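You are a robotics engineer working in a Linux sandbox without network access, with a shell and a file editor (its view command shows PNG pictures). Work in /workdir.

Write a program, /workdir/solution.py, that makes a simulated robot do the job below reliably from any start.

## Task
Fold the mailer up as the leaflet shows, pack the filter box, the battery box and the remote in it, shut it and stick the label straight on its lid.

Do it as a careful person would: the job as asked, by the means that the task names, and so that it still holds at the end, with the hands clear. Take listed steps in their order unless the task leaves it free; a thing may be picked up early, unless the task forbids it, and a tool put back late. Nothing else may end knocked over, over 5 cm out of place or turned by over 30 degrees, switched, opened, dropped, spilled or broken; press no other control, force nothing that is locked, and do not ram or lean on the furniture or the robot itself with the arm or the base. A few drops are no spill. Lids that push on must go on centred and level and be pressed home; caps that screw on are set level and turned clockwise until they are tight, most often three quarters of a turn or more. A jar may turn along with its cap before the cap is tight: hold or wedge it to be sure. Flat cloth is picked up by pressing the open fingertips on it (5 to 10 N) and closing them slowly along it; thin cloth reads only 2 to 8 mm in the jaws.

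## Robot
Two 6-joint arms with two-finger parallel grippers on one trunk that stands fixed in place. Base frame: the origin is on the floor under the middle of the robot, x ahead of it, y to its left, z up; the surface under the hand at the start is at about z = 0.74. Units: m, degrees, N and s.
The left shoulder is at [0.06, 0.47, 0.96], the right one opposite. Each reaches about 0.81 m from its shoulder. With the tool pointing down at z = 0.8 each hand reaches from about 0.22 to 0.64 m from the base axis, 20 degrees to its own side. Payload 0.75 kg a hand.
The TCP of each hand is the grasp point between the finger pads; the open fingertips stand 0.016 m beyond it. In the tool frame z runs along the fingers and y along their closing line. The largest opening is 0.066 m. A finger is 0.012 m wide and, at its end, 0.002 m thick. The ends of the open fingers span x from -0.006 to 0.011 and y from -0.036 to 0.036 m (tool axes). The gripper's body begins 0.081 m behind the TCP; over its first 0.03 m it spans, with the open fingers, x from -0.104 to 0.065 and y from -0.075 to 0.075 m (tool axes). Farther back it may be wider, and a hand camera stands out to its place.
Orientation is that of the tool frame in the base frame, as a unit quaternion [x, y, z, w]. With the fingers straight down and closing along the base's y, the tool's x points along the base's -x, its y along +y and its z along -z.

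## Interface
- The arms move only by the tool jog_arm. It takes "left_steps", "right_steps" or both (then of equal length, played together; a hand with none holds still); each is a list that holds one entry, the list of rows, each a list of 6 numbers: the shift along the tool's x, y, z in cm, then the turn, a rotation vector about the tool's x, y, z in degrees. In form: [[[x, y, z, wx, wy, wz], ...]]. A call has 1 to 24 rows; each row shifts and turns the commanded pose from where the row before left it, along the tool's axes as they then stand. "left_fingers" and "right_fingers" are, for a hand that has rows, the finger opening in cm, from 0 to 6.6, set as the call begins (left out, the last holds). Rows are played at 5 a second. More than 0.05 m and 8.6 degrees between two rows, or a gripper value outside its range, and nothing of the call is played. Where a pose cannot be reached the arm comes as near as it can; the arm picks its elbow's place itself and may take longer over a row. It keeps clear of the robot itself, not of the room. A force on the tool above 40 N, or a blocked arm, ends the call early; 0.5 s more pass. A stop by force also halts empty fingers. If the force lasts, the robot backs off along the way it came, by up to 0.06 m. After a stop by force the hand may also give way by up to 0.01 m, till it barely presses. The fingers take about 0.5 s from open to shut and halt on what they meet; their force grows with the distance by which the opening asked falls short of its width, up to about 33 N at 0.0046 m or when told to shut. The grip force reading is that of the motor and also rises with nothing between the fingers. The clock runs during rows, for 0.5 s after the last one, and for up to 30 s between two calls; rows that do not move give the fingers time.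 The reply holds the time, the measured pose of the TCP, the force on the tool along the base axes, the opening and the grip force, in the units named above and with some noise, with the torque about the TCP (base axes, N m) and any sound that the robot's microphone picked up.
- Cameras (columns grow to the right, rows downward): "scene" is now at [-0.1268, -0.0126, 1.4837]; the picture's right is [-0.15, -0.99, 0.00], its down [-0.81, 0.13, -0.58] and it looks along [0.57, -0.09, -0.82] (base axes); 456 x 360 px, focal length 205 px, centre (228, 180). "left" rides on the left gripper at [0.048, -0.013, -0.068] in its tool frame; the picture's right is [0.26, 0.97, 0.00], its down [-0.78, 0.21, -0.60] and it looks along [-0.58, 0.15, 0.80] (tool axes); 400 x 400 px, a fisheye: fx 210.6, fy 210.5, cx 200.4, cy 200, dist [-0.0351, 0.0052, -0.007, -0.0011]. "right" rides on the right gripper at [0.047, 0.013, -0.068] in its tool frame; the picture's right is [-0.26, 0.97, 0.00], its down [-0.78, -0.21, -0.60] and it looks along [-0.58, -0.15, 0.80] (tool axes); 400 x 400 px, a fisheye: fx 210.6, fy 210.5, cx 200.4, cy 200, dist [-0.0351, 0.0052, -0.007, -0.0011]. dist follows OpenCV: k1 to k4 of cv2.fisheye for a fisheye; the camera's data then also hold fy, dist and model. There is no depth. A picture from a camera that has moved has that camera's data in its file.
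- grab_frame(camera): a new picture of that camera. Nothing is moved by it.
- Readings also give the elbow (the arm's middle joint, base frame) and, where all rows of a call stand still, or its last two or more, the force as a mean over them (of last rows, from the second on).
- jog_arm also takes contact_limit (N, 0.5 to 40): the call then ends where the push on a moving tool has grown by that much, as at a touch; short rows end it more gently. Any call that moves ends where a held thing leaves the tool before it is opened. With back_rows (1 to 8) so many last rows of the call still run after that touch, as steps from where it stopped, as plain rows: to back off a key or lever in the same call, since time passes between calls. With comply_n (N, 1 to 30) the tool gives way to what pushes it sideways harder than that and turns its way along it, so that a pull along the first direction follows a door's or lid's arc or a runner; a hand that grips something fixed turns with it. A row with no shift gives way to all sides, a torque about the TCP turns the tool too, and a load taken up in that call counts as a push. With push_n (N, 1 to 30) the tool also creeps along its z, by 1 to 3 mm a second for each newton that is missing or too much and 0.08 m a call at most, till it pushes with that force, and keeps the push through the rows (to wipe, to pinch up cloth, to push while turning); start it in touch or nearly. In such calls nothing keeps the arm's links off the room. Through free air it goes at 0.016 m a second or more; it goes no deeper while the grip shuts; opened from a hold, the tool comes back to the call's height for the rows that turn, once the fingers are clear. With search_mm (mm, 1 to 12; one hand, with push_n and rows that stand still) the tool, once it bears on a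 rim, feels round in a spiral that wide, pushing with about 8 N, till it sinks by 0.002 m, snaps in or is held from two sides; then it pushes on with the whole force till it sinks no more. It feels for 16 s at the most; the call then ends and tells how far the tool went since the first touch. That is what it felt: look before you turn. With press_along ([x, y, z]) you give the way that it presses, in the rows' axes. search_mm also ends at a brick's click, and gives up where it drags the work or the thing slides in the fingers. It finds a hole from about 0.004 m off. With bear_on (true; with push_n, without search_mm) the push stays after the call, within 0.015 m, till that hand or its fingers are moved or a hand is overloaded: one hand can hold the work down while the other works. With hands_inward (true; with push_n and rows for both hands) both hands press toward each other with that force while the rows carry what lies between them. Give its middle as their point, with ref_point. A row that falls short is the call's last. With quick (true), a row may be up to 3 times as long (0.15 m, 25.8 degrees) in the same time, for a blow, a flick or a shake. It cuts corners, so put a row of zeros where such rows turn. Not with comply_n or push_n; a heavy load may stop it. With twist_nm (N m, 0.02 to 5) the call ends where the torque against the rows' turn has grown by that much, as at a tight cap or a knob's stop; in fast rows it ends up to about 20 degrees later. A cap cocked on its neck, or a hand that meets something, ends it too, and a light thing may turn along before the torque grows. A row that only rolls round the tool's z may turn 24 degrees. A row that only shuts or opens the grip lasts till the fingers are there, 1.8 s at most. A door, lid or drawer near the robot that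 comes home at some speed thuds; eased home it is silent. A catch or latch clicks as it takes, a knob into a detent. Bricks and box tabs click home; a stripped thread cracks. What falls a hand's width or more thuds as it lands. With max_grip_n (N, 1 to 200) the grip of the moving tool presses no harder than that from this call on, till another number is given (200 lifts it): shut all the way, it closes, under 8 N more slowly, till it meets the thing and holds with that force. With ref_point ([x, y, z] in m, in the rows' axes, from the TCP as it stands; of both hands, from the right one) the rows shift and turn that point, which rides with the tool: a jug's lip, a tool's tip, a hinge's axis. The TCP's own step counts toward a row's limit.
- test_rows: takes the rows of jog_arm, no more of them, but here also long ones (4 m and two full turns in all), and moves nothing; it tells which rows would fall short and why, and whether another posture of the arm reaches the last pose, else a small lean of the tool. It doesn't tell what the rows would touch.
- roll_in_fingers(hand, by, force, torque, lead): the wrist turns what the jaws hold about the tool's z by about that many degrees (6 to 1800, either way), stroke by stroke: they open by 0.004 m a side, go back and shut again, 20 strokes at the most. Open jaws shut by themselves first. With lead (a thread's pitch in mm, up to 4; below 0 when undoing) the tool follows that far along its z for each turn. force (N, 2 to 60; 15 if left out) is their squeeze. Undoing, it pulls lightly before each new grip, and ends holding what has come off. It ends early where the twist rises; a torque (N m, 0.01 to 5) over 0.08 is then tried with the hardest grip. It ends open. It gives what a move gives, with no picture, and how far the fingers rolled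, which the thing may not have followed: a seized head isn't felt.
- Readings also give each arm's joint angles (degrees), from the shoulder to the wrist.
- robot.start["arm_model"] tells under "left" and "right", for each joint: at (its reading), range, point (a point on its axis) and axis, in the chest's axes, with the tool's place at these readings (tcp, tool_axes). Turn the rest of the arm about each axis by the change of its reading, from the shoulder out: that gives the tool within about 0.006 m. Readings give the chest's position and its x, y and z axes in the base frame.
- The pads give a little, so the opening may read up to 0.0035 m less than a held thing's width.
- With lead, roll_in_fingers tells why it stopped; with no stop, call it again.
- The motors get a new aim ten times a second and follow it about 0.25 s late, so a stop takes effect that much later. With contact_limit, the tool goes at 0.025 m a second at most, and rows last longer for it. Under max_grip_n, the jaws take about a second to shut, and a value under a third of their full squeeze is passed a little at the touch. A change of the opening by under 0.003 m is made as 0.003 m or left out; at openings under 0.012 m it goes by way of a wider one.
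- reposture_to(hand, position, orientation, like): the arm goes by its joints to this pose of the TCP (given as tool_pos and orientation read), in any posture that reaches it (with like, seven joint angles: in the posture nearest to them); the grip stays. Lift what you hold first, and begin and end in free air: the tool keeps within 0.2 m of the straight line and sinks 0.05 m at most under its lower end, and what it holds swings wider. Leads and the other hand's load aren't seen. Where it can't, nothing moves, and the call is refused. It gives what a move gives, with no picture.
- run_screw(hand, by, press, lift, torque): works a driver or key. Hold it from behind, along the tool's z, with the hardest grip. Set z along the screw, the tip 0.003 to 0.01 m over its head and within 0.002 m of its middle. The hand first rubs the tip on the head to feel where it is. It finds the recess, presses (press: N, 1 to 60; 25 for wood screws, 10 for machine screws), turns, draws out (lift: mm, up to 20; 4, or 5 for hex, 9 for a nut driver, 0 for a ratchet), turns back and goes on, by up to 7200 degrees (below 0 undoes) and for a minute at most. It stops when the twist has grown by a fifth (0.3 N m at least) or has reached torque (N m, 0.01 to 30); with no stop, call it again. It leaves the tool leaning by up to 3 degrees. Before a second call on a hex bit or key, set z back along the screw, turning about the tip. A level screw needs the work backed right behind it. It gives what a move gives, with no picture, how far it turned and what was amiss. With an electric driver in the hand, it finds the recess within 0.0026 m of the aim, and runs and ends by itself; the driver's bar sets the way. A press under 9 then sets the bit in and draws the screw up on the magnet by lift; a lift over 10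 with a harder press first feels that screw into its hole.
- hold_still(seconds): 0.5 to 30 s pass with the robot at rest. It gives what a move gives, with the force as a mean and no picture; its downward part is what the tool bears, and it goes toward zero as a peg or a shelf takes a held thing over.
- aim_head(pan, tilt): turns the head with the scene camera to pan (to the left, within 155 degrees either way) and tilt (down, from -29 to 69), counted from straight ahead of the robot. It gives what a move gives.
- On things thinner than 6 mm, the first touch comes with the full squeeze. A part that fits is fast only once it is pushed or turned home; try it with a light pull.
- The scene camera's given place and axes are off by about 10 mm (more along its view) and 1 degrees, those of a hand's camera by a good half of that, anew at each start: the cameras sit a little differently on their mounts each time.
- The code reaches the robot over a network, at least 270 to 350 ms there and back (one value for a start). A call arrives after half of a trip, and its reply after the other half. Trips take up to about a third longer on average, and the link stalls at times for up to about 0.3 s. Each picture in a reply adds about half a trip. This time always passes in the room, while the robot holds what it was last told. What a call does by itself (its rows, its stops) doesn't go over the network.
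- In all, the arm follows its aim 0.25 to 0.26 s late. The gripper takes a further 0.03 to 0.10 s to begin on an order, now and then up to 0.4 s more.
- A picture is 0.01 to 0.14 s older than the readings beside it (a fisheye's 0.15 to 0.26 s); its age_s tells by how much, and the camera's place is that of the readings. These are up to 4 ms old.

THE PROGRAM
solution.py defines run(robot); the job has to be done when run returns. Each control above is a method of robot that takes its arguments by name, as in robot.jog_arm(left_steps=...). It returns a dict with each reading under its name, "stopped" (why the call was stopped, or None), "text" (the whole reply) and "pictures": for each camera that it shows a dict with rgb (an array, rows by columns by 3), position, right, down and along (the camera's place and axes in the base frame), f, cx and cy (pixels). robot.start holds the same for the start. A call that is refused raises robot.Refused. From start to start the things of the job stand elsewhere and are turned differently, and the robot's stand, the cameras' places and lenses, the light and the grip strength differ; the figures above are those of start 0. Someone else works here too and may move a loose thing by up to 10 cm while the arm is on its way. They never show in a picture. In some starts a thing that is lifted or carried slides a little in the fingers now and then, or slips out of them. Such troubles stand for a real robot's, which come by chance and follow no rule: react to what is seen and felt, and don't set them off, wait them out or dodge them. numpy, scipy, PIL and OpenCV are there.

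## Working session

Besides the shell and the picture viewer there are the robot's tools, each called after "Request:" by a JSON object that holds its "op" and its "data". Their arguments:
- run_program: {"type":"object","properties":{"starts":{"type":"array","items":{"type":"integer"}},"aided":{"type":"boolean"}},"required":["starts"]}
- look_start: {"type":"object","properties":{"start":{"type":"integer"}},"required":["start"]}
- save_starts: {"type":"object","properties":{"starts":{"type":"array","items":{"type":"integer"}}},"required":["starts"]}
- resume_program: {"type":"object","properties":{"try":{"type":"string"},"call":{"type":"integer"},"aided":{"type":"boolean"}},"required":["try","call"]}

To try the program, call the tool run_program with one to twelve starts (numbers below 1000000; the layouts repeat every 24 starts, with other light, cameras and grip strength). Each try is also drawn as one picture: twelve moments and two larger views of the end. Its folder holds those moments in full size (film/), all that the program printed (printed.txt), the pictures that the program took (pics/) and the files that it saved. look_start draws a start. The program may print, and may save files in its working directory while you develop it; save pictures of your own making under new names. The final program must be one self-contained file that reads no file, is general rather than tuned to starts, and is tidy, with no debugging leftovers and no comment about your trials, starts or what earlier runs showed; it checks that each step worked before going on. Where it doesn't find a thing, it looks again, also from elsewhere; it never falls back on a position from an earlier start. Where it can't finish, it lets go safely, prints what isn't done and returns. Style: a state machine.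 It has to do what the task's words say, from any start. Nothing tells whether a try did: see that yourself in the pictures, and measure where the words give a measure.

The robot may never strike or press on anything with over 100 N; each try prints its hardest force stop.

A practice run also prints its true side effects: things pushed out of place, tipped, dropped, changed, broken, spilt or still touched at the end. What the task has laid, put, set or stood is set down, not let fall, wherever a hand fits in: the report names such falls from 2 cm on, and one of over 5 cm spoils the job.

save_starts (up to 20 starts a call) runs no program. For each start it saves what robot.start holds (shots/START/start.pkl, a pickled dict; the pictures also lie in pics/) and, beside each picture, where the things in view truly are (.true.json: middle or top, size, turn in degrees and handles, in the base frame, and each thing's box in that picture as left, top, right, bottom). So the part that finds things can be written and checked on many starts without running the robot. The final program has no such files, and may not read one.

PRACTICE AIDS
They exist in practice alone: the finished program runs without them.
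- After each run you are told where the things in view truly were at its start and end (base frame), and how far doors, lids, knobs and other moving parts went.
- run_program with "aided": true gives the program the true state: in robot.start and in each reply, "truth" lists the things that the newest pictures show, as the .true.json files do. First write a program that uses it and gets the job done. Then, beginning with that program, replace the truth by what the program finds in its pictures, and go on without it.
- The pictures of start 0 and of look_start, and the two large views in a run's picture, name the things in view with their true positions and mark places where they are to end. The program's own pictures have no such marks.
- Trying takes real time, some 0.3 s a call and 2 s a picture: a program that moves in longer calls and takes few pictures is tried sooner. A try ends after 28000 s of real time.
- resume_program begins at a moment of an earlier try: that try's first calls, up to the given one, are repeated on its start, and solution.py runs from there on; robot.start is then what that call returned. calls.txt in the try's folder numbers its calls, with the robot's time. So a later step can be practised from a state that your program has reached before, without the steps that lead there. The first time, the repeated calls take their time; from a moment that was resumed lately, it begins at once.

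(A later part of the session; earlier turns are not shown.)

Request:
{"op": "run_program", "data": {"starts": [0,5,8,18], "aided": true}}

```text
start 0: the program ran to its end; ended at 767 s after 350 calls; force stops 1, the hardest at 40 N; side effects: none; picture: runs/065_start0/film.png
truly, at the start (base frame, m): mailer middle [0.353, 0.044, 0.741], turned -59.0 degrees; filter box middle [0.408, 0.331, 0.756], turned -89.0 degrees; mailer inside top [0.357, 0.046, 0.743], turned -59.0 degrees; battery box middle [0.488, 0.332, 0.756], turned -82.0 degrees; remote middle [0.331, 0.33, 0.756], turned -95.0 degrees; label middle [0.371, -0.388, 0.815], turned -54.0 degrees; mailer front wall middle [0.283, 0.002, 0.741], turned to 0.0 degrees (shut 90.0, open 0.0); mailer right front ear middle [0.339, -0.09, 0.741], turned to -0.0 degrees (shut 90.0, open 0.0); mailer right outer wall middle [0.415, -0.059, 0.741], turned to -0.0 degrees (shut 90.0, open 0.0); mailer left front ear middle [0.228, 0.095, 0.741], turned to -0.0 degrees (shut 90.0, open 0.0); mailer left back ear middle [0.368, 0.179, 0.741], turned to 0.0 degrees (shut 90.0, open 0.0); mailer right wall top middle [0.433, -0.088, 0.741], turned to -0.0 degrees (shut 90.0, open 0.0); mailer left wall top middle [0.274, 0.177, 0.741], turned to -0.0 degrees (shut 90.0, open 0.0); mailer left lid wing middle [0.443, 0.215, 0.741], turned to 0.0 degrees (shut 90.0, open 0.0); mailer left inner wall middle [0.256, 0.206, 0.741], turned to -0.0 degrees (shut 90.0, open 0.0); mailer left outer wall middle [0.292, 0.147, 0.741], turned to -0.0 degrees (shut 90.0, open 0.0)
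truly, at the end (base frame, m): mailer middle [0.359, 0.07, 0.741], turned -91.0 degrees; filter box middle [0.408, 0.331, 0.756], turned -89.0 degrees; mailer inside top [0.363, 0.07, 0.743], turned -91.0 degrees; battery box middle [0.488, 0.332, 0.756], turned -82.0 degrees; remote middle [0.331, 0.33, 0.756], turned -95.0 degrees; label middle [0.371, -0.388, 0.815], turned -54.0 degrees; mailer left lid wing middle [0.412, 0.169, 0.854], turned to 0.1 degrees (shut 90.0, open 0.0); mailer right lid wing middle [0.408, -0.031, 0.854], turned to -1.2 degrees (shut 90.0, open 0.0); mailer left wall top middle [0.361, 0.155, 0.805], turned to 81.5 degrees (shut 90.0, open 0.0); order board middle [0.403, 0.331, 0.744], turned -89.0 degrees; mailer right inner wall middle [0.355, -0.119, 0.744], turned to 1.1 degrees (shut 90.0, open 0.0); mailer right back ear middle [0.408, -0.039, 0.772], turned to -0.5 degrees (shut 90.0, open 0.0); mailer left outer wall middle [0.361, 0.158, 0.773], turned to 89.6 degrees (shut 90.0, open 0.0); mailer right wall top middle [0.356, -0.085, 0.742], turned to 1.1 degrees (shut 90.0, open 0.0); mailer left inner wall middle [0.361, 0.151, 0.775], turned to 97.7 degrees (shut 90.0, open 0.0); mailer tuck flap middle [0.41, 0.069, 0.932], turned to -0.0 degrees (shut 90.0, open 0.0)
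truly, parts that move: mailer front wall turns from 90 (shut) to 0 (open) degrees: 0 at the start, 0 to 139.8 on the way, 91.2 at the end; mailer right front ear turns from 90 (shut) to 0 (open) degrees: -0 at the start, -10.1 to -0 on the way, -1.2 at the end; mailer right outer wall turns from 90 (shut) to 0 (open) degrees: -0 at the start, -0 to 2.6 on the way, 0.5 at the end; mailer left front ear turns from 90 (shut) to 0 (open) degrees: -0 at the start, -23 to 172 on the way, 89.4 at the end; mailer left back ear turns from 90 (shut) to 0 (open) degrees: 0 at the start, -23.9 to 172 on the way, 89.5 at the end; mailer right wall top turns from 90 (shut) to 0 (open) degrees: -0 at the start, -0 to 1.2 on the way, 1.1 at the end; mailer left wall top turns from 90 (shut) to 0 (open) degrees: -0 at the start, -0 to 89.4 on the way, 81.5 at the end; mailer left lid wing turns from 90 (shut) to 0 (open) degrees: 0 at the start, 0 to 0.2 on the way, 0.1 at the end

start 5: the program ran to its end; ended at 915 s after 421 calls; force stops 1, the hardest at 40 N; side effects: none; picture: runs/065_start5/film.png
truly, at the start (base frame, m): mailer middle [0.349, -0.001, 0.742], turned -90.0 degrees; filter box middle [0.467, 0.324, 0.756], turned -74.0 degrees; mailer inside top [0.353, -0.001, 0.743], turned -90.0 degrees; battery box middle [0.544, 0.345, 0.757], turned -68.0 degrees; remote middle [0.393, 0.303, 0.757], turned -81.0 degrees; label middle [0.306, -0.354, 0.815], turned -90.0 degrees; mailer right outer wall middle [0.348, -0.121, 0.742], turned to -0.0 degrees (shut 90.0, open 0.0); mailer back wall middle [0.432, -0.001, 0.741], turned to 0.0 degrees (shut 90.0, open 0.0); mailer right back ear middle [0.43, -0.109, 0.741], turned to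 0.0 degrees (shut 90.0, open 0.0); mailer front wall middle [0.266, 0.0, 0.742], turned to -0.0 degrees (shut 90.0, open 0.0); mailer right front ear middle [0.267, -0.108, 0.742], turned to -0.0 degrees (shut 90.0, open 0.0); mailer right wall top middle [0.348, -0.156, 0.742], turned to -0.0 degrees (shut 90.0, open 0.0); mailer right inner wall middle [0.348, -0.19, 0.742], turned to -0.0 degrees (shut 90.0, open 0.0); mailer left inner wall middle [0.349, 0.188, 0.741], turned to -0.0 degrees (shut 90.0, open 0.0); mailer left wall top middle [0.349, 0.154, 0.742], turned to -0.0 degrees (shut 90.0, open 0.0); mailer lid middle [0.513, -0.002, 0.741], turned to -0.0 degrees (shut 90.0, open 0.0)
truly, at the end (base frame, m): mailer middle [0.359, 0.075, 0.741], turned -89.0 degrees; filter box middle [0.468, 0.326, 0.756], turned -75.0 degrees; mailer inside top [0.363, 0.075, 0.743], turned -89.0 degrees; battery box middle [0.545, 0.346, 0.756], turned -68.0 degrees; remote middle [0.394, 0.306, 0.756], turned -81.0 degrees; label middle [0.306, -0.354, 0.815], turned -90.0 degrees; mailer left lid wing middle [0.409, 0.176, 0.854], turned to 0.9 degrees (shut 90.0, open 0.0); mailer right lid wing middle [0.413, -0.024, 0.854], turned to -1.2 degrees (shut 90.0, open 0.0); mailer left wall top middle [0.358, 0.16, 0.805], turned to 81.1 degrees (shut 90.0, open 0.0); mailer right inner wall middle [0.362, -0.108, 0.761], turned to 11.8 degrees (shut 90.0, open 0.0); mailer left outer wall middle [0.358, 0.164, 0.773], turned to 89.6 degrees (shut 90.0, open 0.0); order board middle [0.463, 0.325, 0.744], turned -75.0 degrees; mailer tuck flap middle [0.411, 0.076, 0.932], turned to 0.0 degrees (shut 90.0, open 0.0); mailer left inner wall middle [0.358, 0.156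, 0.775], turned to 98.2 degrees (shut 90.0, open 0.0); mailer right wall top middle [0.362, -0.08, 0.743], turned to 22.0 degrees (shut 90.0, open 0.0); mailer right front ear middle [0.317, -0.032, 0.772], turned to 17.3 degrees (shut 90.0, open 0.0)
truly, parts that move: mailer right outer wall turns from 90 (shut) to 0 (open) degrees: -0 at the start, -8.2 to 2.9 on the way, 0 at the end; mailer back wall turns from 90 (shut) to 0 (open) degrees: 0 at the start, 0 to 140 on the way, 90.1 at the end; mailer right back ear turns from 90 (shut) to 0 (open) degrees: 0 at the start, -1.2 to 172 on the way, 100.5 at the end; mailer front wall turns from 90 (shut) to 0 (open) degrees: -0 at the start, -0 to 142.4 on the way, 90.4 at the end; mailer right front ear turns from 90 (shut) to 0 (open) degrees: -0 at the start, -16.1 to 37.7 on the way, 17.3 at the end; mailer right wall top turns from 90 (shut) to 0 (open) degrees: -0 at the start, -3.5 to 47.3 on the way, 22 at the end; mailer right inner wall turns from 90 (shut) to 0 (open) degrees: -0 at the start, -3.2 to 31.5 on the way, 11.8 at the end; mailer left inner wall turns from 90 (shut) to 0 (open) degrees: -0 at the start, -0.5 to 110.7 on the way, 98.2 at the end

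start 8: the program ran to its end; ended at 1488 s after 712 calls; force stops 1, the hardest at 40 N; side effects: none; picture: runs/065_start8/film.png
truly, at the start (base frame, m): mailer middle [0.35, -0.162, 0.741], turned -64.0 degrees; filter box middle [0.411, 0.181, 0.756], turned -105.0 degrees; mailer inside top [0.354, -0.161, 0.743], turned -64.0 degrees; battery box middle [0.488, 0.16, 0.756], turned -98.0 degrees; remote middle [0.337, 0.202, 0.756], turned -111.0 degrees; label middle [0.322, -0.478, 0.815], turned -81.0 degrees; order board middle [0.406, 0.183, 0.744], turned -105.0 degrees; mailer right outer wall middle [0.403, -0.27, 0.741], turned to -0.0 degrees (shut 90.0, open 0.0); mailer front wall middle [0.276, -0.199, 0.741], turned to 0.0 degrees (shut 90.0, open 0.0); mailer right front ear middle [0.324, -0.295, 0.741], turned to -0.0 degrees (shut 90.0, open 0.0); mailer back wall middle [0.425, -0.126, 0.741], turned to -0.0 degrees (shut 90.0, open 0.0); mailer right back ear middle [0.471, -0.223, 0.741], turned to 0.0 degrees (shut 90.0, open 0.0); mailer right wall top middle [0.418, -0.302, 0.741], turned to -0.0 degrees (shut 90.0, open 0.0); mailer left lid wing middle [0.454, 0.0, 0.741], turned to 0.0 degrees (shut 90.0, open 0.0); mailer left back ear middle [0.376, -0.03, 0.741], turned to 0.0 degrees (shut 90.0, open 0.0); mailer right inner wall middle [0.433, -0.332, 0.741], turned to -0.0 degrees (shut 90.0, open 0.0)
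truly, at the end (base frame, m): label middle [0.322, -0.478, 0.815], turned -81.0 degrees; order board middle [0.407, 0.18, 0.744], turned -105.0 degrees; mailer right wall top middle [0.47, -0.013, 0.808], turned to 80.7 degrees (shut 90.0, open 0.0); mailer right lid wing middle [0.456, -0.009, 0.807], turned to 103.1 degrees (shut 90.0, open 0.0); mailer tuck flap middle [0.374, -0.003, 0.819], turned to 105.6 degrees (shut 90.0, open 0.0); mailer left wall top middle [0.328, 0.082, 0.81], turned to 89.5 degrees (shut 90.0, open 0.0); mailer back wall middle [0.428, 0.078, 0.78], turned to 90.9 degrees (shut 90.0, open 0.0); mailer right outer wall middle [0.473, -0.013, 0.776], turned to 89.6 degrees (shut 90.0, open 0.0); mailer left lid wing middle [0.333, 0.074, 0.809], turned to 90.3 degrees (shut 90.0, open 0.0); mailer lid middle [0.402, 0.037, 0.829], turned to 65.0 degrees (shut 90.0, open 0.0); mailer front wall middle [0.371, -0.007, 0.774], turned to 89.6 degrees (shut 90.0, open 0.0); mailer left outer wall middle [0.326, 0.085, 0.779], turned to 89.6 degrees (shut 90.0, open 0.0); label feeder middle [0.369, -0.47, 0.777], turned -81.0 degrees; mailer leaflet middle [0.796, -0.03, 0.873], turned -86.0 degrees
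truly, parts that move: mailer right outer wall turns from 90 (shut) to 0 (open) degrees: -0 at the start, -0 to 90.4 on the way, 89.6 at the end; mailer front wall turns from 90 (shut) to 0 (open) degrees: 0 at the start, 0 to 143.1 on the way, 89.6 at the end; mailer right front ear turns from 90 (shut) to 0 (open) degrees: -0 at the start, -18 to 172 on the way, 89.8 at the end; mailer back wall turns from 90 (shut) to 0 (open) degrees: -0 at the start, -0 to 135.3 on the way, 90.9 at the end; mailer right back ear turns from 90 (shut) to 0 (open) degrees: 0 at the start, -1.3 to 172 on the way, 89.8 at the end; mailer right wall top turns from 90 (shut) to 0 (open) degrees: -0 at the start, -0 to 99.2 on the way, 80.7 at the end; mailer left lid wing turns from 90 (shut) to 0 (open) degrees: 0 at the start, -1.1 to 172 on the way, 90.3 at the end; mailer left back ear turns from 90 (shut) to 0 (open) degrees: 0 at the start, -35.7 to 172 on the way, 89.7 at the end

start 18: the program ran to its end; ended at 866 s after 410 calls; force stops 1, the hardest at 47 N; side effects: none; picture: runs/065_start18/film.png
truly, at the start (base frame, m): mailer middle [0.354, -0.057, 0.741], turned -74.0 degrees; filter box middle [0.398, 0.3, 0.756], turned 48.0 degrees; mailer inside top [0.357, -0.056, 0.743], turned -74.0 degrees; battery box middle [0.339, 0.354, 0.756], turned 55.0 degrees; remote middle [0.455, 0.248, 0.756], turned 42.0 degrees; label middle [0.317, -0.408, 0.815], turned -83.0 degrees; mailer right front ear middle [0.305, -0.183, 0.741], turned to -0.0 degrees (shut 90.0, open 0.0); mailer right outer wall middle [0.387, -0.172, 0.741], turned to -0.0 degrees (shut 90.0, open 0.0); mailer front wall middle [0.274, -0.08, 0.741], turned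 to 0.0 degrees (shut 90.0, open 0.0); mailer right wall top middle [0.396, -0.206, 0.741], turned to -0.0 degrees (shut 90.0, open 0.0); mailer right back ear middle [0.462, -0.138, 0.741], turned to 0.0 degrees (shut 90.0, open 0.0); mailer right inner wall middle [0.406, -0.238, 0.741], turned to -0.0 degrees (shut 90.0, open 0.0); mailer back wall middle [0.433, -0.034, 0.741], turned to -0.0 degrees (shut 90.0, open 0.0); order board middle [0.402, 0.297, 0.744], turned 48.0 degrees; mailer left front ear middle [0.245, 0.024, 0.741], turned to -0.0 degrees (shut 90.0, open 0.0); mailer left inner wall middle [0.301, 0.125, 0.741], turned to -0.0 degrees (shut 90.0, open 0.0)
truly, at the end (base frame, m): mailer middle [0.382, 0.047, 0.741], turned -89.0 degrees; filter box middle [0.398, 0.3, 0.756], turned 48.0 degrees; mailer inside top [0.386, 0.047, 0.743], turned -89.0 degrees; battery box middle [0.339, 0.354, 0.756], turned 55.0 degrees; remote middle [0.455, 0.248, 0.756], turned 42.0 degrees; label middle [0.317, -0.408, 0.815], turned -83.0 degrees; mailer right lid wing middle [0.432, -0.052, 0.854], turned to 1.2 degrees (shut 90.0, open 0.0); mailer left lid wing middle [0.43, 0.148, 0.854], turned to 0.7 degrees (shut 90.0, open 0.0); mailer right wall top middle [0.383, -0.082, 0.792], turned to 57.0 degrees (shut 90.0, open 0.0); mailer right inner wall middle [0.383, -0.055, 0.812], turned to 42.0 degrees (shut 90.0, open 0.0); order board middle [0.402, 0.297, 0.744], turned 48.0 degrees; mailer left wall top middle [0.381, 0.132, 0.805], turned to 84.9 degrees (shut 90.0, open 0.0); mailer right outer wall middle [0.383, -0.062, 0.765], turned to 48.6 degrees (shut 90.0, open 0.0); mailer left outer wall middle [0.381, 0.136, 0.773], turned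 to 89.6 degrees (shut 90.0, open 0.0); mailer right back ear middle [0.411, -0.033, 0.771], turned to 101.5 degrees (shut 90.0, open 0.0); mailer left inner wall middle [0.381, 0.129, 0.774], turned to 94.4 degrees (shut 90.0, open 0.0)
truly, parts that move: mailer right front ear turns from 90 (shut) to 0 (open) degrees: -0 at the start, -20.2 to 172 on the way, 101.3 at the end; mailer right outer wall turns from 90 (shut) to 0 (open) degrees: -0 at the start, -0 to 90.7 on the way, 48.6 at the end; mailer front wall turns from 90 (shut) to 0 (open) degrees: 0 at the start, 0 to 143.8 on the way, 90.8 at the end; mailer right wall top turns from 90 (shut) to 0 (open) degrees: -0 at the start, -0 to 98.8 on the way, 57 at the end; mailer right back ear turns from 90 (shut) to 0 (open) degrees: 0 at the start, -1.2 to 172 on the way, 101.5 at the end; mailer right inner wall turns from 90 (shut) to 0 (open) degrees: -0 at the start, -0 to 80.9 on the way, 42 at the end; mailer back wall turns from 90 (shut) to 0 (open) degrees: -0 at the start, -0 to 139.3 on the way, 90.4 at the end; mailer left front ear turns from 90 (shut) to 0 (open) degrees: -0 at the start, -35.9 to 172 on the way, 89.5 at the end
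```

```bash
cd /workdir; for s in 0 5 18; do echo "### $s"; dev/o 400 $s | sed -n '/== roll the left/,$p' | grep -v "^[0-9]* .*approach ([0-9,-]*) a[0-9]* e([0-9,-]*)$" | cut -c1-150; done
```

```text
### 0
== roll the left wall in call 234 t538
89 roll_side/hold/approach (363,-13,-1) a88 e(6,-1,-0) front=83 lo=50 lt=42[50]
92 roll_side/hold (361,-13,-1) a93 e(6,-0,-0) back=90
95 roll_side/slide (364,11,-0) a91 e(6,-0,-0)
98 roll_side/approach (364,10,0) a95 e(6,-2,0) lfe=101[92] li=17[13]
   ! roll_side heard: click
101 roll_side (366,10,-0) a99 e(5,-2,-0) front=88[81] lfe=90 lbe=90 lo=90 lt=80[75] li=99[105]
== fold the right back ear call 280 t621
107 fold_ear/hold (371,11,-1) a97 e(6,0,-0) front=91
   ! fold_ear/slide stops so far: 1, the hardest at 40 N stopped in row 8 (left hand): the force on the tool passed its limit at 40 N (the readings ar
Trying to fold the right back ear: an arm was stopped: stopped in row 8 (left hand): the force on the tool passed its limit at 40 N (the readings are 
   ! stand_back/withdraw stops so far: 1, the hardest at 40 N
   ! stand_back/withdraw stops so far: 1, the hardest at 40 N
   ! stand_back/watch/swing stops so far: 1, the hardest at 40 N
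   ! stand_back/watch/swing stops so far: 1, the hardest at 40 N
   ! stand_back/withdraw stops so far: 1, the hardest at 40 N
   ! stand_back/withdraw stops so far: 1, the hardest at 40 N
   ! stand_back/watch/swing stops so far: 1, the hardest at 40 N
110  (347,32,1) a86 e(6,-0,-0)
110  (347,32,1) a86 e(6,-0,-0)
== fold the right back ear call 307 t682
   ! fold_ear/hold/approach/swing stops so far: 1, the hardest at 40 N
   ! fold_ear/hold/approach/swing stops so far: 1, the hardest at 40 N
   ! fold_ear/hold/approach stops so far: 1, the hardest at 40 N
   ! fold_ear/hold/approach stops so far: 1, the hardest at 40 N
   ! fold_ear/hold/pinch/fingers stops so far: 1, the hardest at 40 N
   ! fold_ear/hold stops so far: 1, the hardest at 40 N
116 fold_ear/hold (343,32,1) a86 e(3,-0,0)
116 fold_ear/hold (343,32,1) a86 e(3,0,0)
   ! fold_ear/slide stops so far: 1, the hardest at 40 N
   ! fold_ear/slide stops so far: 1, the hardest at 40 N
119 fold_ear/slide (367,71,-1) a94 e(6,-0,-1)
   ! fold_ear/sweep/approach/swing stops so far: 1, the hardest at 40 N
   ! fold_ear/sweep/approach stops so far: 1, the hardest at 40 N
   ! fold_ear/sweep/approach stops so far: 1, the hardest at 40 N
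   ! fold_ear/sweep stops so far: 1, the hardest at 40 N
   ! fold_ear/sweep stops so far: 1, the hardest at 40 N
   ! fold_ear/sweep stops so far: 1, the hardest at 40 N
   ! fold_ear stops so far: 1, the hardest at 40 N
   ! fold_ear/withdraw stops so far: 1, the hardest at 40 N
   ! fold_ear/withdraw stops so far: 1, the hardest at 40 N
125 fold_ear/confirm (364,69,-1) a99 e(5,-1,-0)
Trying to fold the right back ear: the right back ear panel did not stay folded.
   ! stand_back/withdraw stops so far: 1, the hardest at 40 N
   ! stand_back/withdraw stops so far: 1, the hardest at 40 N
   ! stand_back/watch/swing stops so far: 1, the hardest at 40 N
   ! stand_back/withdraw stops so far: 1, the hardest at 40 N
   ! stand_back/withdraw stops so far: 1, the hardest at 40 N
   ! stand_back/watch/swing stops so far: 1, the hardest at 40 N
   ! stand_back/watch/swing stops so far: 1, the hardest at 40 N
128  (365,69,-1) a94 e(6,-1,-0)
== end call 350 t765
### 5
== roll the left wall in call 233 t537
89 roll_side/hold/approach (362,-14,-1) a89 e(6,-5,-0) front=85 lo=51 lt=42[51]
92 roll_side/hold (363,-14,-1) a95 e(6,-5,-1) back=89
95 roll_side/slide (365,11,-0) a96 e(7,-5,-1)
98 roll_side/approach (364,11,0) a96 e(6,-5,-1) lfe=101[94]
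   ! roll_side heard: click
101 roll_side (366,11,0) a98 e(5,-5,-1) front=88 lfe=90 lbe=90 lo=90 lt=80[75] li=100[105]
== fold the right back ear call 279 t622
107 fold_ear/hold (367,12,-0) a99 e(6,-5,-1)
   ! fold_ear/slide stops so far: 1, the hardest at 40 N stopped in row 9 (left hand): the force on the tool passed its limit at 40 N (the readings ar
Trying to fold the right back ear: an arm was stopped: stopped in row 9 (left hand): the force on the tool passed its limit at 40 N (the readings are 
   ! stand_back/withdraw stops so far: 1, the hardest at 40 N
   ! stand_back/withdraw stops so far: 1, the hardest at 40 N
   ! stand_back/watch/swing stops so far: 1, the hardest at 40 N
   ! stand_back/watch/swing stops so far: 1, the hardest at 40 N
   ! stand_back/withdraw stops so far: 1, the hardest at 40 N
   ! stand_back/withdraw stops so far: 1, the hardest at 40 N
   ! stand_back/watch/swing stops so far: 1, the hardest at 40 N
110  (346,31,2) a92 e(5,-5,-0) lid=-0
== fold the right back ear call 306 t683
   ! fold_ear/hold/approach/swing stops so far: 1, the hardest at 40 N
   ! fold_ear/hold/approach/swing stops so far: 1, the hardest at 40 N
   ! fold_ear/hold/approach stops so far: 1, the hardest at 40 N
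   ! fold_ear/hold/approach stops so far: 1, the hardest at 40 N
   ! fold_ear/hold/pinch/fingers stops so far: 1, the hardest at 40 N
   ! fold_ear/hold stops so far: 1, the hardest at 40 N
116 fold_ear/hold (344,33,2) a88 e(6,-3,-1)
116 fold_ear/hold (344,33,2) a87 e(6,-3,-1)
   ! fold_ear/slide stops so far: 1, the hardest at 40 N
   ! fold_ear/slide stops so far: 1, the hardest at 40 N
119 fold_ear/slide (365,70,-0) a95 e(6,-5,-0)
   ! fold_ear/sweep/approach/swing stops so far: 1, the hardest at 40 N
   ! fold_ear/sweep/approach stops so far: 1, the hardest at 40 N
   ! fold_ear/sweep/approach stops so far: 1, the hardest at 40 N
   ! fold_ear/sweep stops so far: 1, the hardest at 40 N
   ! fold_ear/sweep stops so far: 1, the hardest at 40 N
   ! fold_ear/sweep stops so far: 1, the hardest at 40 N
   ! fold_ear stops so far: 1, the hardest at 40 N
   ! fold_ear/withdraw stops so far: 1, the hardest at 40 N
   ! fold_ear/withdraw stops so far: 1, the hardest at 40 N
125 fold_ear/confirm (363,69,-1) a99 e(6,-5,-0) front=91 rbe=101
== fold the right front ear call 339 t745
   ! fold_ear/sweep/approach/swing stops so far: 1, the hardest at 40 N
   ! fold_ear/sweep/approach stops so far: 1, the hardest at 40 N
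   ! fold_ear/sweep/approach stops so far: 1, the hardest at 40 N
   ! fold_ear/sweep stops so far: 1, the hardest at 40 N
   ! fold_ear/sweep stops so far: 1, the hardest at 40 N
   ! fold_ear/sweep stops so far: 1, the hardest at 40 N
   ! fold_ear stops so far: 1, the hardest at 40 N
   ! fold_ear/withdraw stops so far: 1, the hardest at 40 N
   ! fold_ear/withdraw stops so far: 1, the hardest at 40 N
131 fold_ear/confirm (370,75,2) a99 e(7,-4,-1) rfe=17[100]
== raise the right wall call 355 t777
   ! raise_side/approach/swing stops so far: 1, the hardest at 40 N
   ! raise_side/approach stops so far: 1, the hardest at 40 N
   ! raise_side/approach stops so far: 1, the hardest at 40 N
   ! raise_side/tip_up stops so far: 1, the hardest at 40 N
   ! raise_side stops so far: 1, the hardest at 40 N
   ! raise_side/trace_together stops so far: 1, the hardest at 40 N
   ! raise_side stops so far: 1, the hardest at 40 N
   ! raise_side/withdraw stops so far: 1, the hardest at 40 N
   ! raise_side/withdraw stops so far: 1, the hardest at 40 N
   ! raise_side stops so far: 1, the hardest at 40 N
137 raise_side/confirm (366,70,-0) a99 e(7,-5,-0) tilt1 rt=-0[24] ri=-0[-16]
Trying to raise the right wall: the right outer panel did not stay folded.
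   ! stand_back/withdraw stops so far: 1, the hardest at 40 N
   ! stand_back/withdraw stops so far: 1, the hardest at 40 N
   ! stand_back/watch/swing stops so far: 1, the hardest at 40 N
   ! stand_back/withdraw stops so far: 1, the hardest at 40 N
   ! stand_back/withdraw stops so far: 1, the hardest at 40 N
   ! stand_back/watch/swing stops so far: 1, the hardest at 40 N
   ! stand_back/watch/swing stops so far: 1, the hardest at 40 N
140  (366,68,-0) a94 e(6,-5,-0)
== raise the right wall call 382 t834
   ! raise_side/hold/approach/swing stops so far: 1, the hardest at 40 N
   ! raise_side/hold/approach/swing stops so far: 1, the hardest at 40 N
   ! raise_side/hold/approach stops so far: 1, the hardest at 40 N
143 raise_side/hold/approach (364,70,0) a96 e(4,-3,0) rt=-0[19]
   ! raise_side/hold/approach stops so far: 1, the hardest at 40 N
   ! raise_side/hold/pinch/fingers stops so far: 1, the hardest at 40 N
   ! raise_side/hold stops so far: 1, the hardest at 40 N
146 raise_side/hold (365,70,0) a96 e(7,-5,-1)
   ! raise_side/approach/swing stops so far: 1, the hardest at 40 N
   ! raise_side/approach stops so far: 1, the hardest at 40 N
   ! raise_side/approach stops so far: 1, the hardest at 40 N
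   ! raise_side/tip_up stops so far: 1, the hardest at 40 N
   ! raise_side stops so far: 1, the hardest at 40 N
   ! raise_side/trace_together stops so far: 1, the hardest at 40 N
   ! raise_side stops so far: 1, the hardest at 40 N
   ! raise_side/withdraw stops so far: 1, the hardest at 40 N
   ! raise_side/withdraw stops so far: 1, the hardest at 40 N
   ! raise_side stops so far: 1, the hardest at 40 N
152 raise_side/confirm (366,71,0) a99 e(7,-4,-1) rt=47[40] ri=31[-2]
Trying to raise the right wall: the right outer panel did not stay folded.
   ! stand_back/withdraw stops so far: 1, the hardest at 40 N
   ! stand_back/withdraw stops so far: 1, the hardest at 40 N
   ! stand_back/watch/swing stops so far: 1, the hardest at 40 N
   ! stand_back/withdraw stops so far: 1, the hardest at 40 N
   ! stand_back/withdraw stops so far: 1, the hardest at 40 N
   ! stand_back/watch/swing stops so far: 1, the hardest at 40 N
   ! stand_back/watch/swing stops so far: 1, the hardest at 40 N
155  (366,70,0) a95 e(7,-5,-1) rt=22[39] ri=12[-3]
== end call 421 t913
### 18
== roll the left wall in call 233 t525
89 roll_side/hold/approach (361,-37,-1) a91 e(-9,-0,0) front=86 lo=50 lt=42[50]
92 roll_side/hold (361,-38,-0) a97 e(-9,-2,1) back=89
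95 roll_side/slide (361,10,-0) a98 e(-9,-1,-0)
98 roll_side/approach (361,9,0) a97 e(-9,-2,0) lfe=101[93] lt=42 li=17
   ! roll_side heard: click stopped in row 2 (left hand): the held thing left the tool; the commanded pose is now the measured one
101 roll_side (365,10,-0) a99 e(-8,-1,-0) front=88[85] lfe=90 lbe=90 lo=90 lt=81[75] li=98[105]
== fold the right back ear call 277 t598
107 fold_ear/hold (366,11,-1) a99 e(-8,0,-1)
110 fold_ear/slide (361,30,-7) a98 e(-4,-1,-2) tilt2
116 fold_ear/confirm (366,48,2) a99 e(-10,-0,-0) rbe=102
== fold the right front ear call 312 t666
119 fold_ear/sweep/approach (367,49,1) a99 e(-9,1,-1) front=91
122 fold_ear/confirm (368,50,3) a99 e(-10,-0,1) rfe=101
== raise the right wall call 328 t696
128 raise_side/confirm (363,47,0) a97 e(-10,1,0) tilt1 ro=62[50] rt=54[46]
== roll the right wall in call 345 t729
131 roll_side/approach (367,48,-1) a98 e(-6,4,-1) tilt1 rfe=101[90] rt=48[40] ri=2[12]
Trying to roll the right wall in: the right inner wall slipped away.
134  (364,43,-1) a87 e(-9,-0,-1) rfe=91 rbe=90[102] ro=51 rt=57[39] ri=42[61]
134  (364,43,-1) a87 e(-9,-0,-1)
== roll the right wall in call 373 t788
140 roll_side/hold (367,43,-2) a87 e(-7,2,-1) tilt1
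140 roll_side/hold (367,43,-2) a87 e(-7,2,-1) tilt1
143 roll_side/approach (369,43,-2) a99 e(-6,3,-1) tilt1 rt=57[34]
   ! roll_side stops so far: 1, the hardest at 47 N stopped in row 2 (right hand): the force on the tool passed its limit at 47 N (the readings are fr
Trying to roll the right wall in: an arm was stopped: stopped in row 2 (right hand): the force on the tool passed its limit at 47 N (the readings are 
   ! stand_back/withdraw stops so far: 1, the hardest at 47 N
   ! stand_back/withdraw stops so far: 1, the hardest at 47 N
   ! stand_back/watch/swing stops so far: 1, the hardest at 47 N
   ! stand_back/withdraw stops so far: 1, the hardest at 47 N
   ! stand_back/withdraw stops so far: 1, the hardest at 47 N
   ! stand_back/watch/swing stops so far: 1, the hardest at 47 N
   ! stand_back/watch/swing stops so far: 1, the hardest at 47 N
146  (373,46,1) a92 e(-9,-1,-0) lt=85[76] li=94[105] rfe=101[90] rbe=102 ro=49
== end call 410 t864
```

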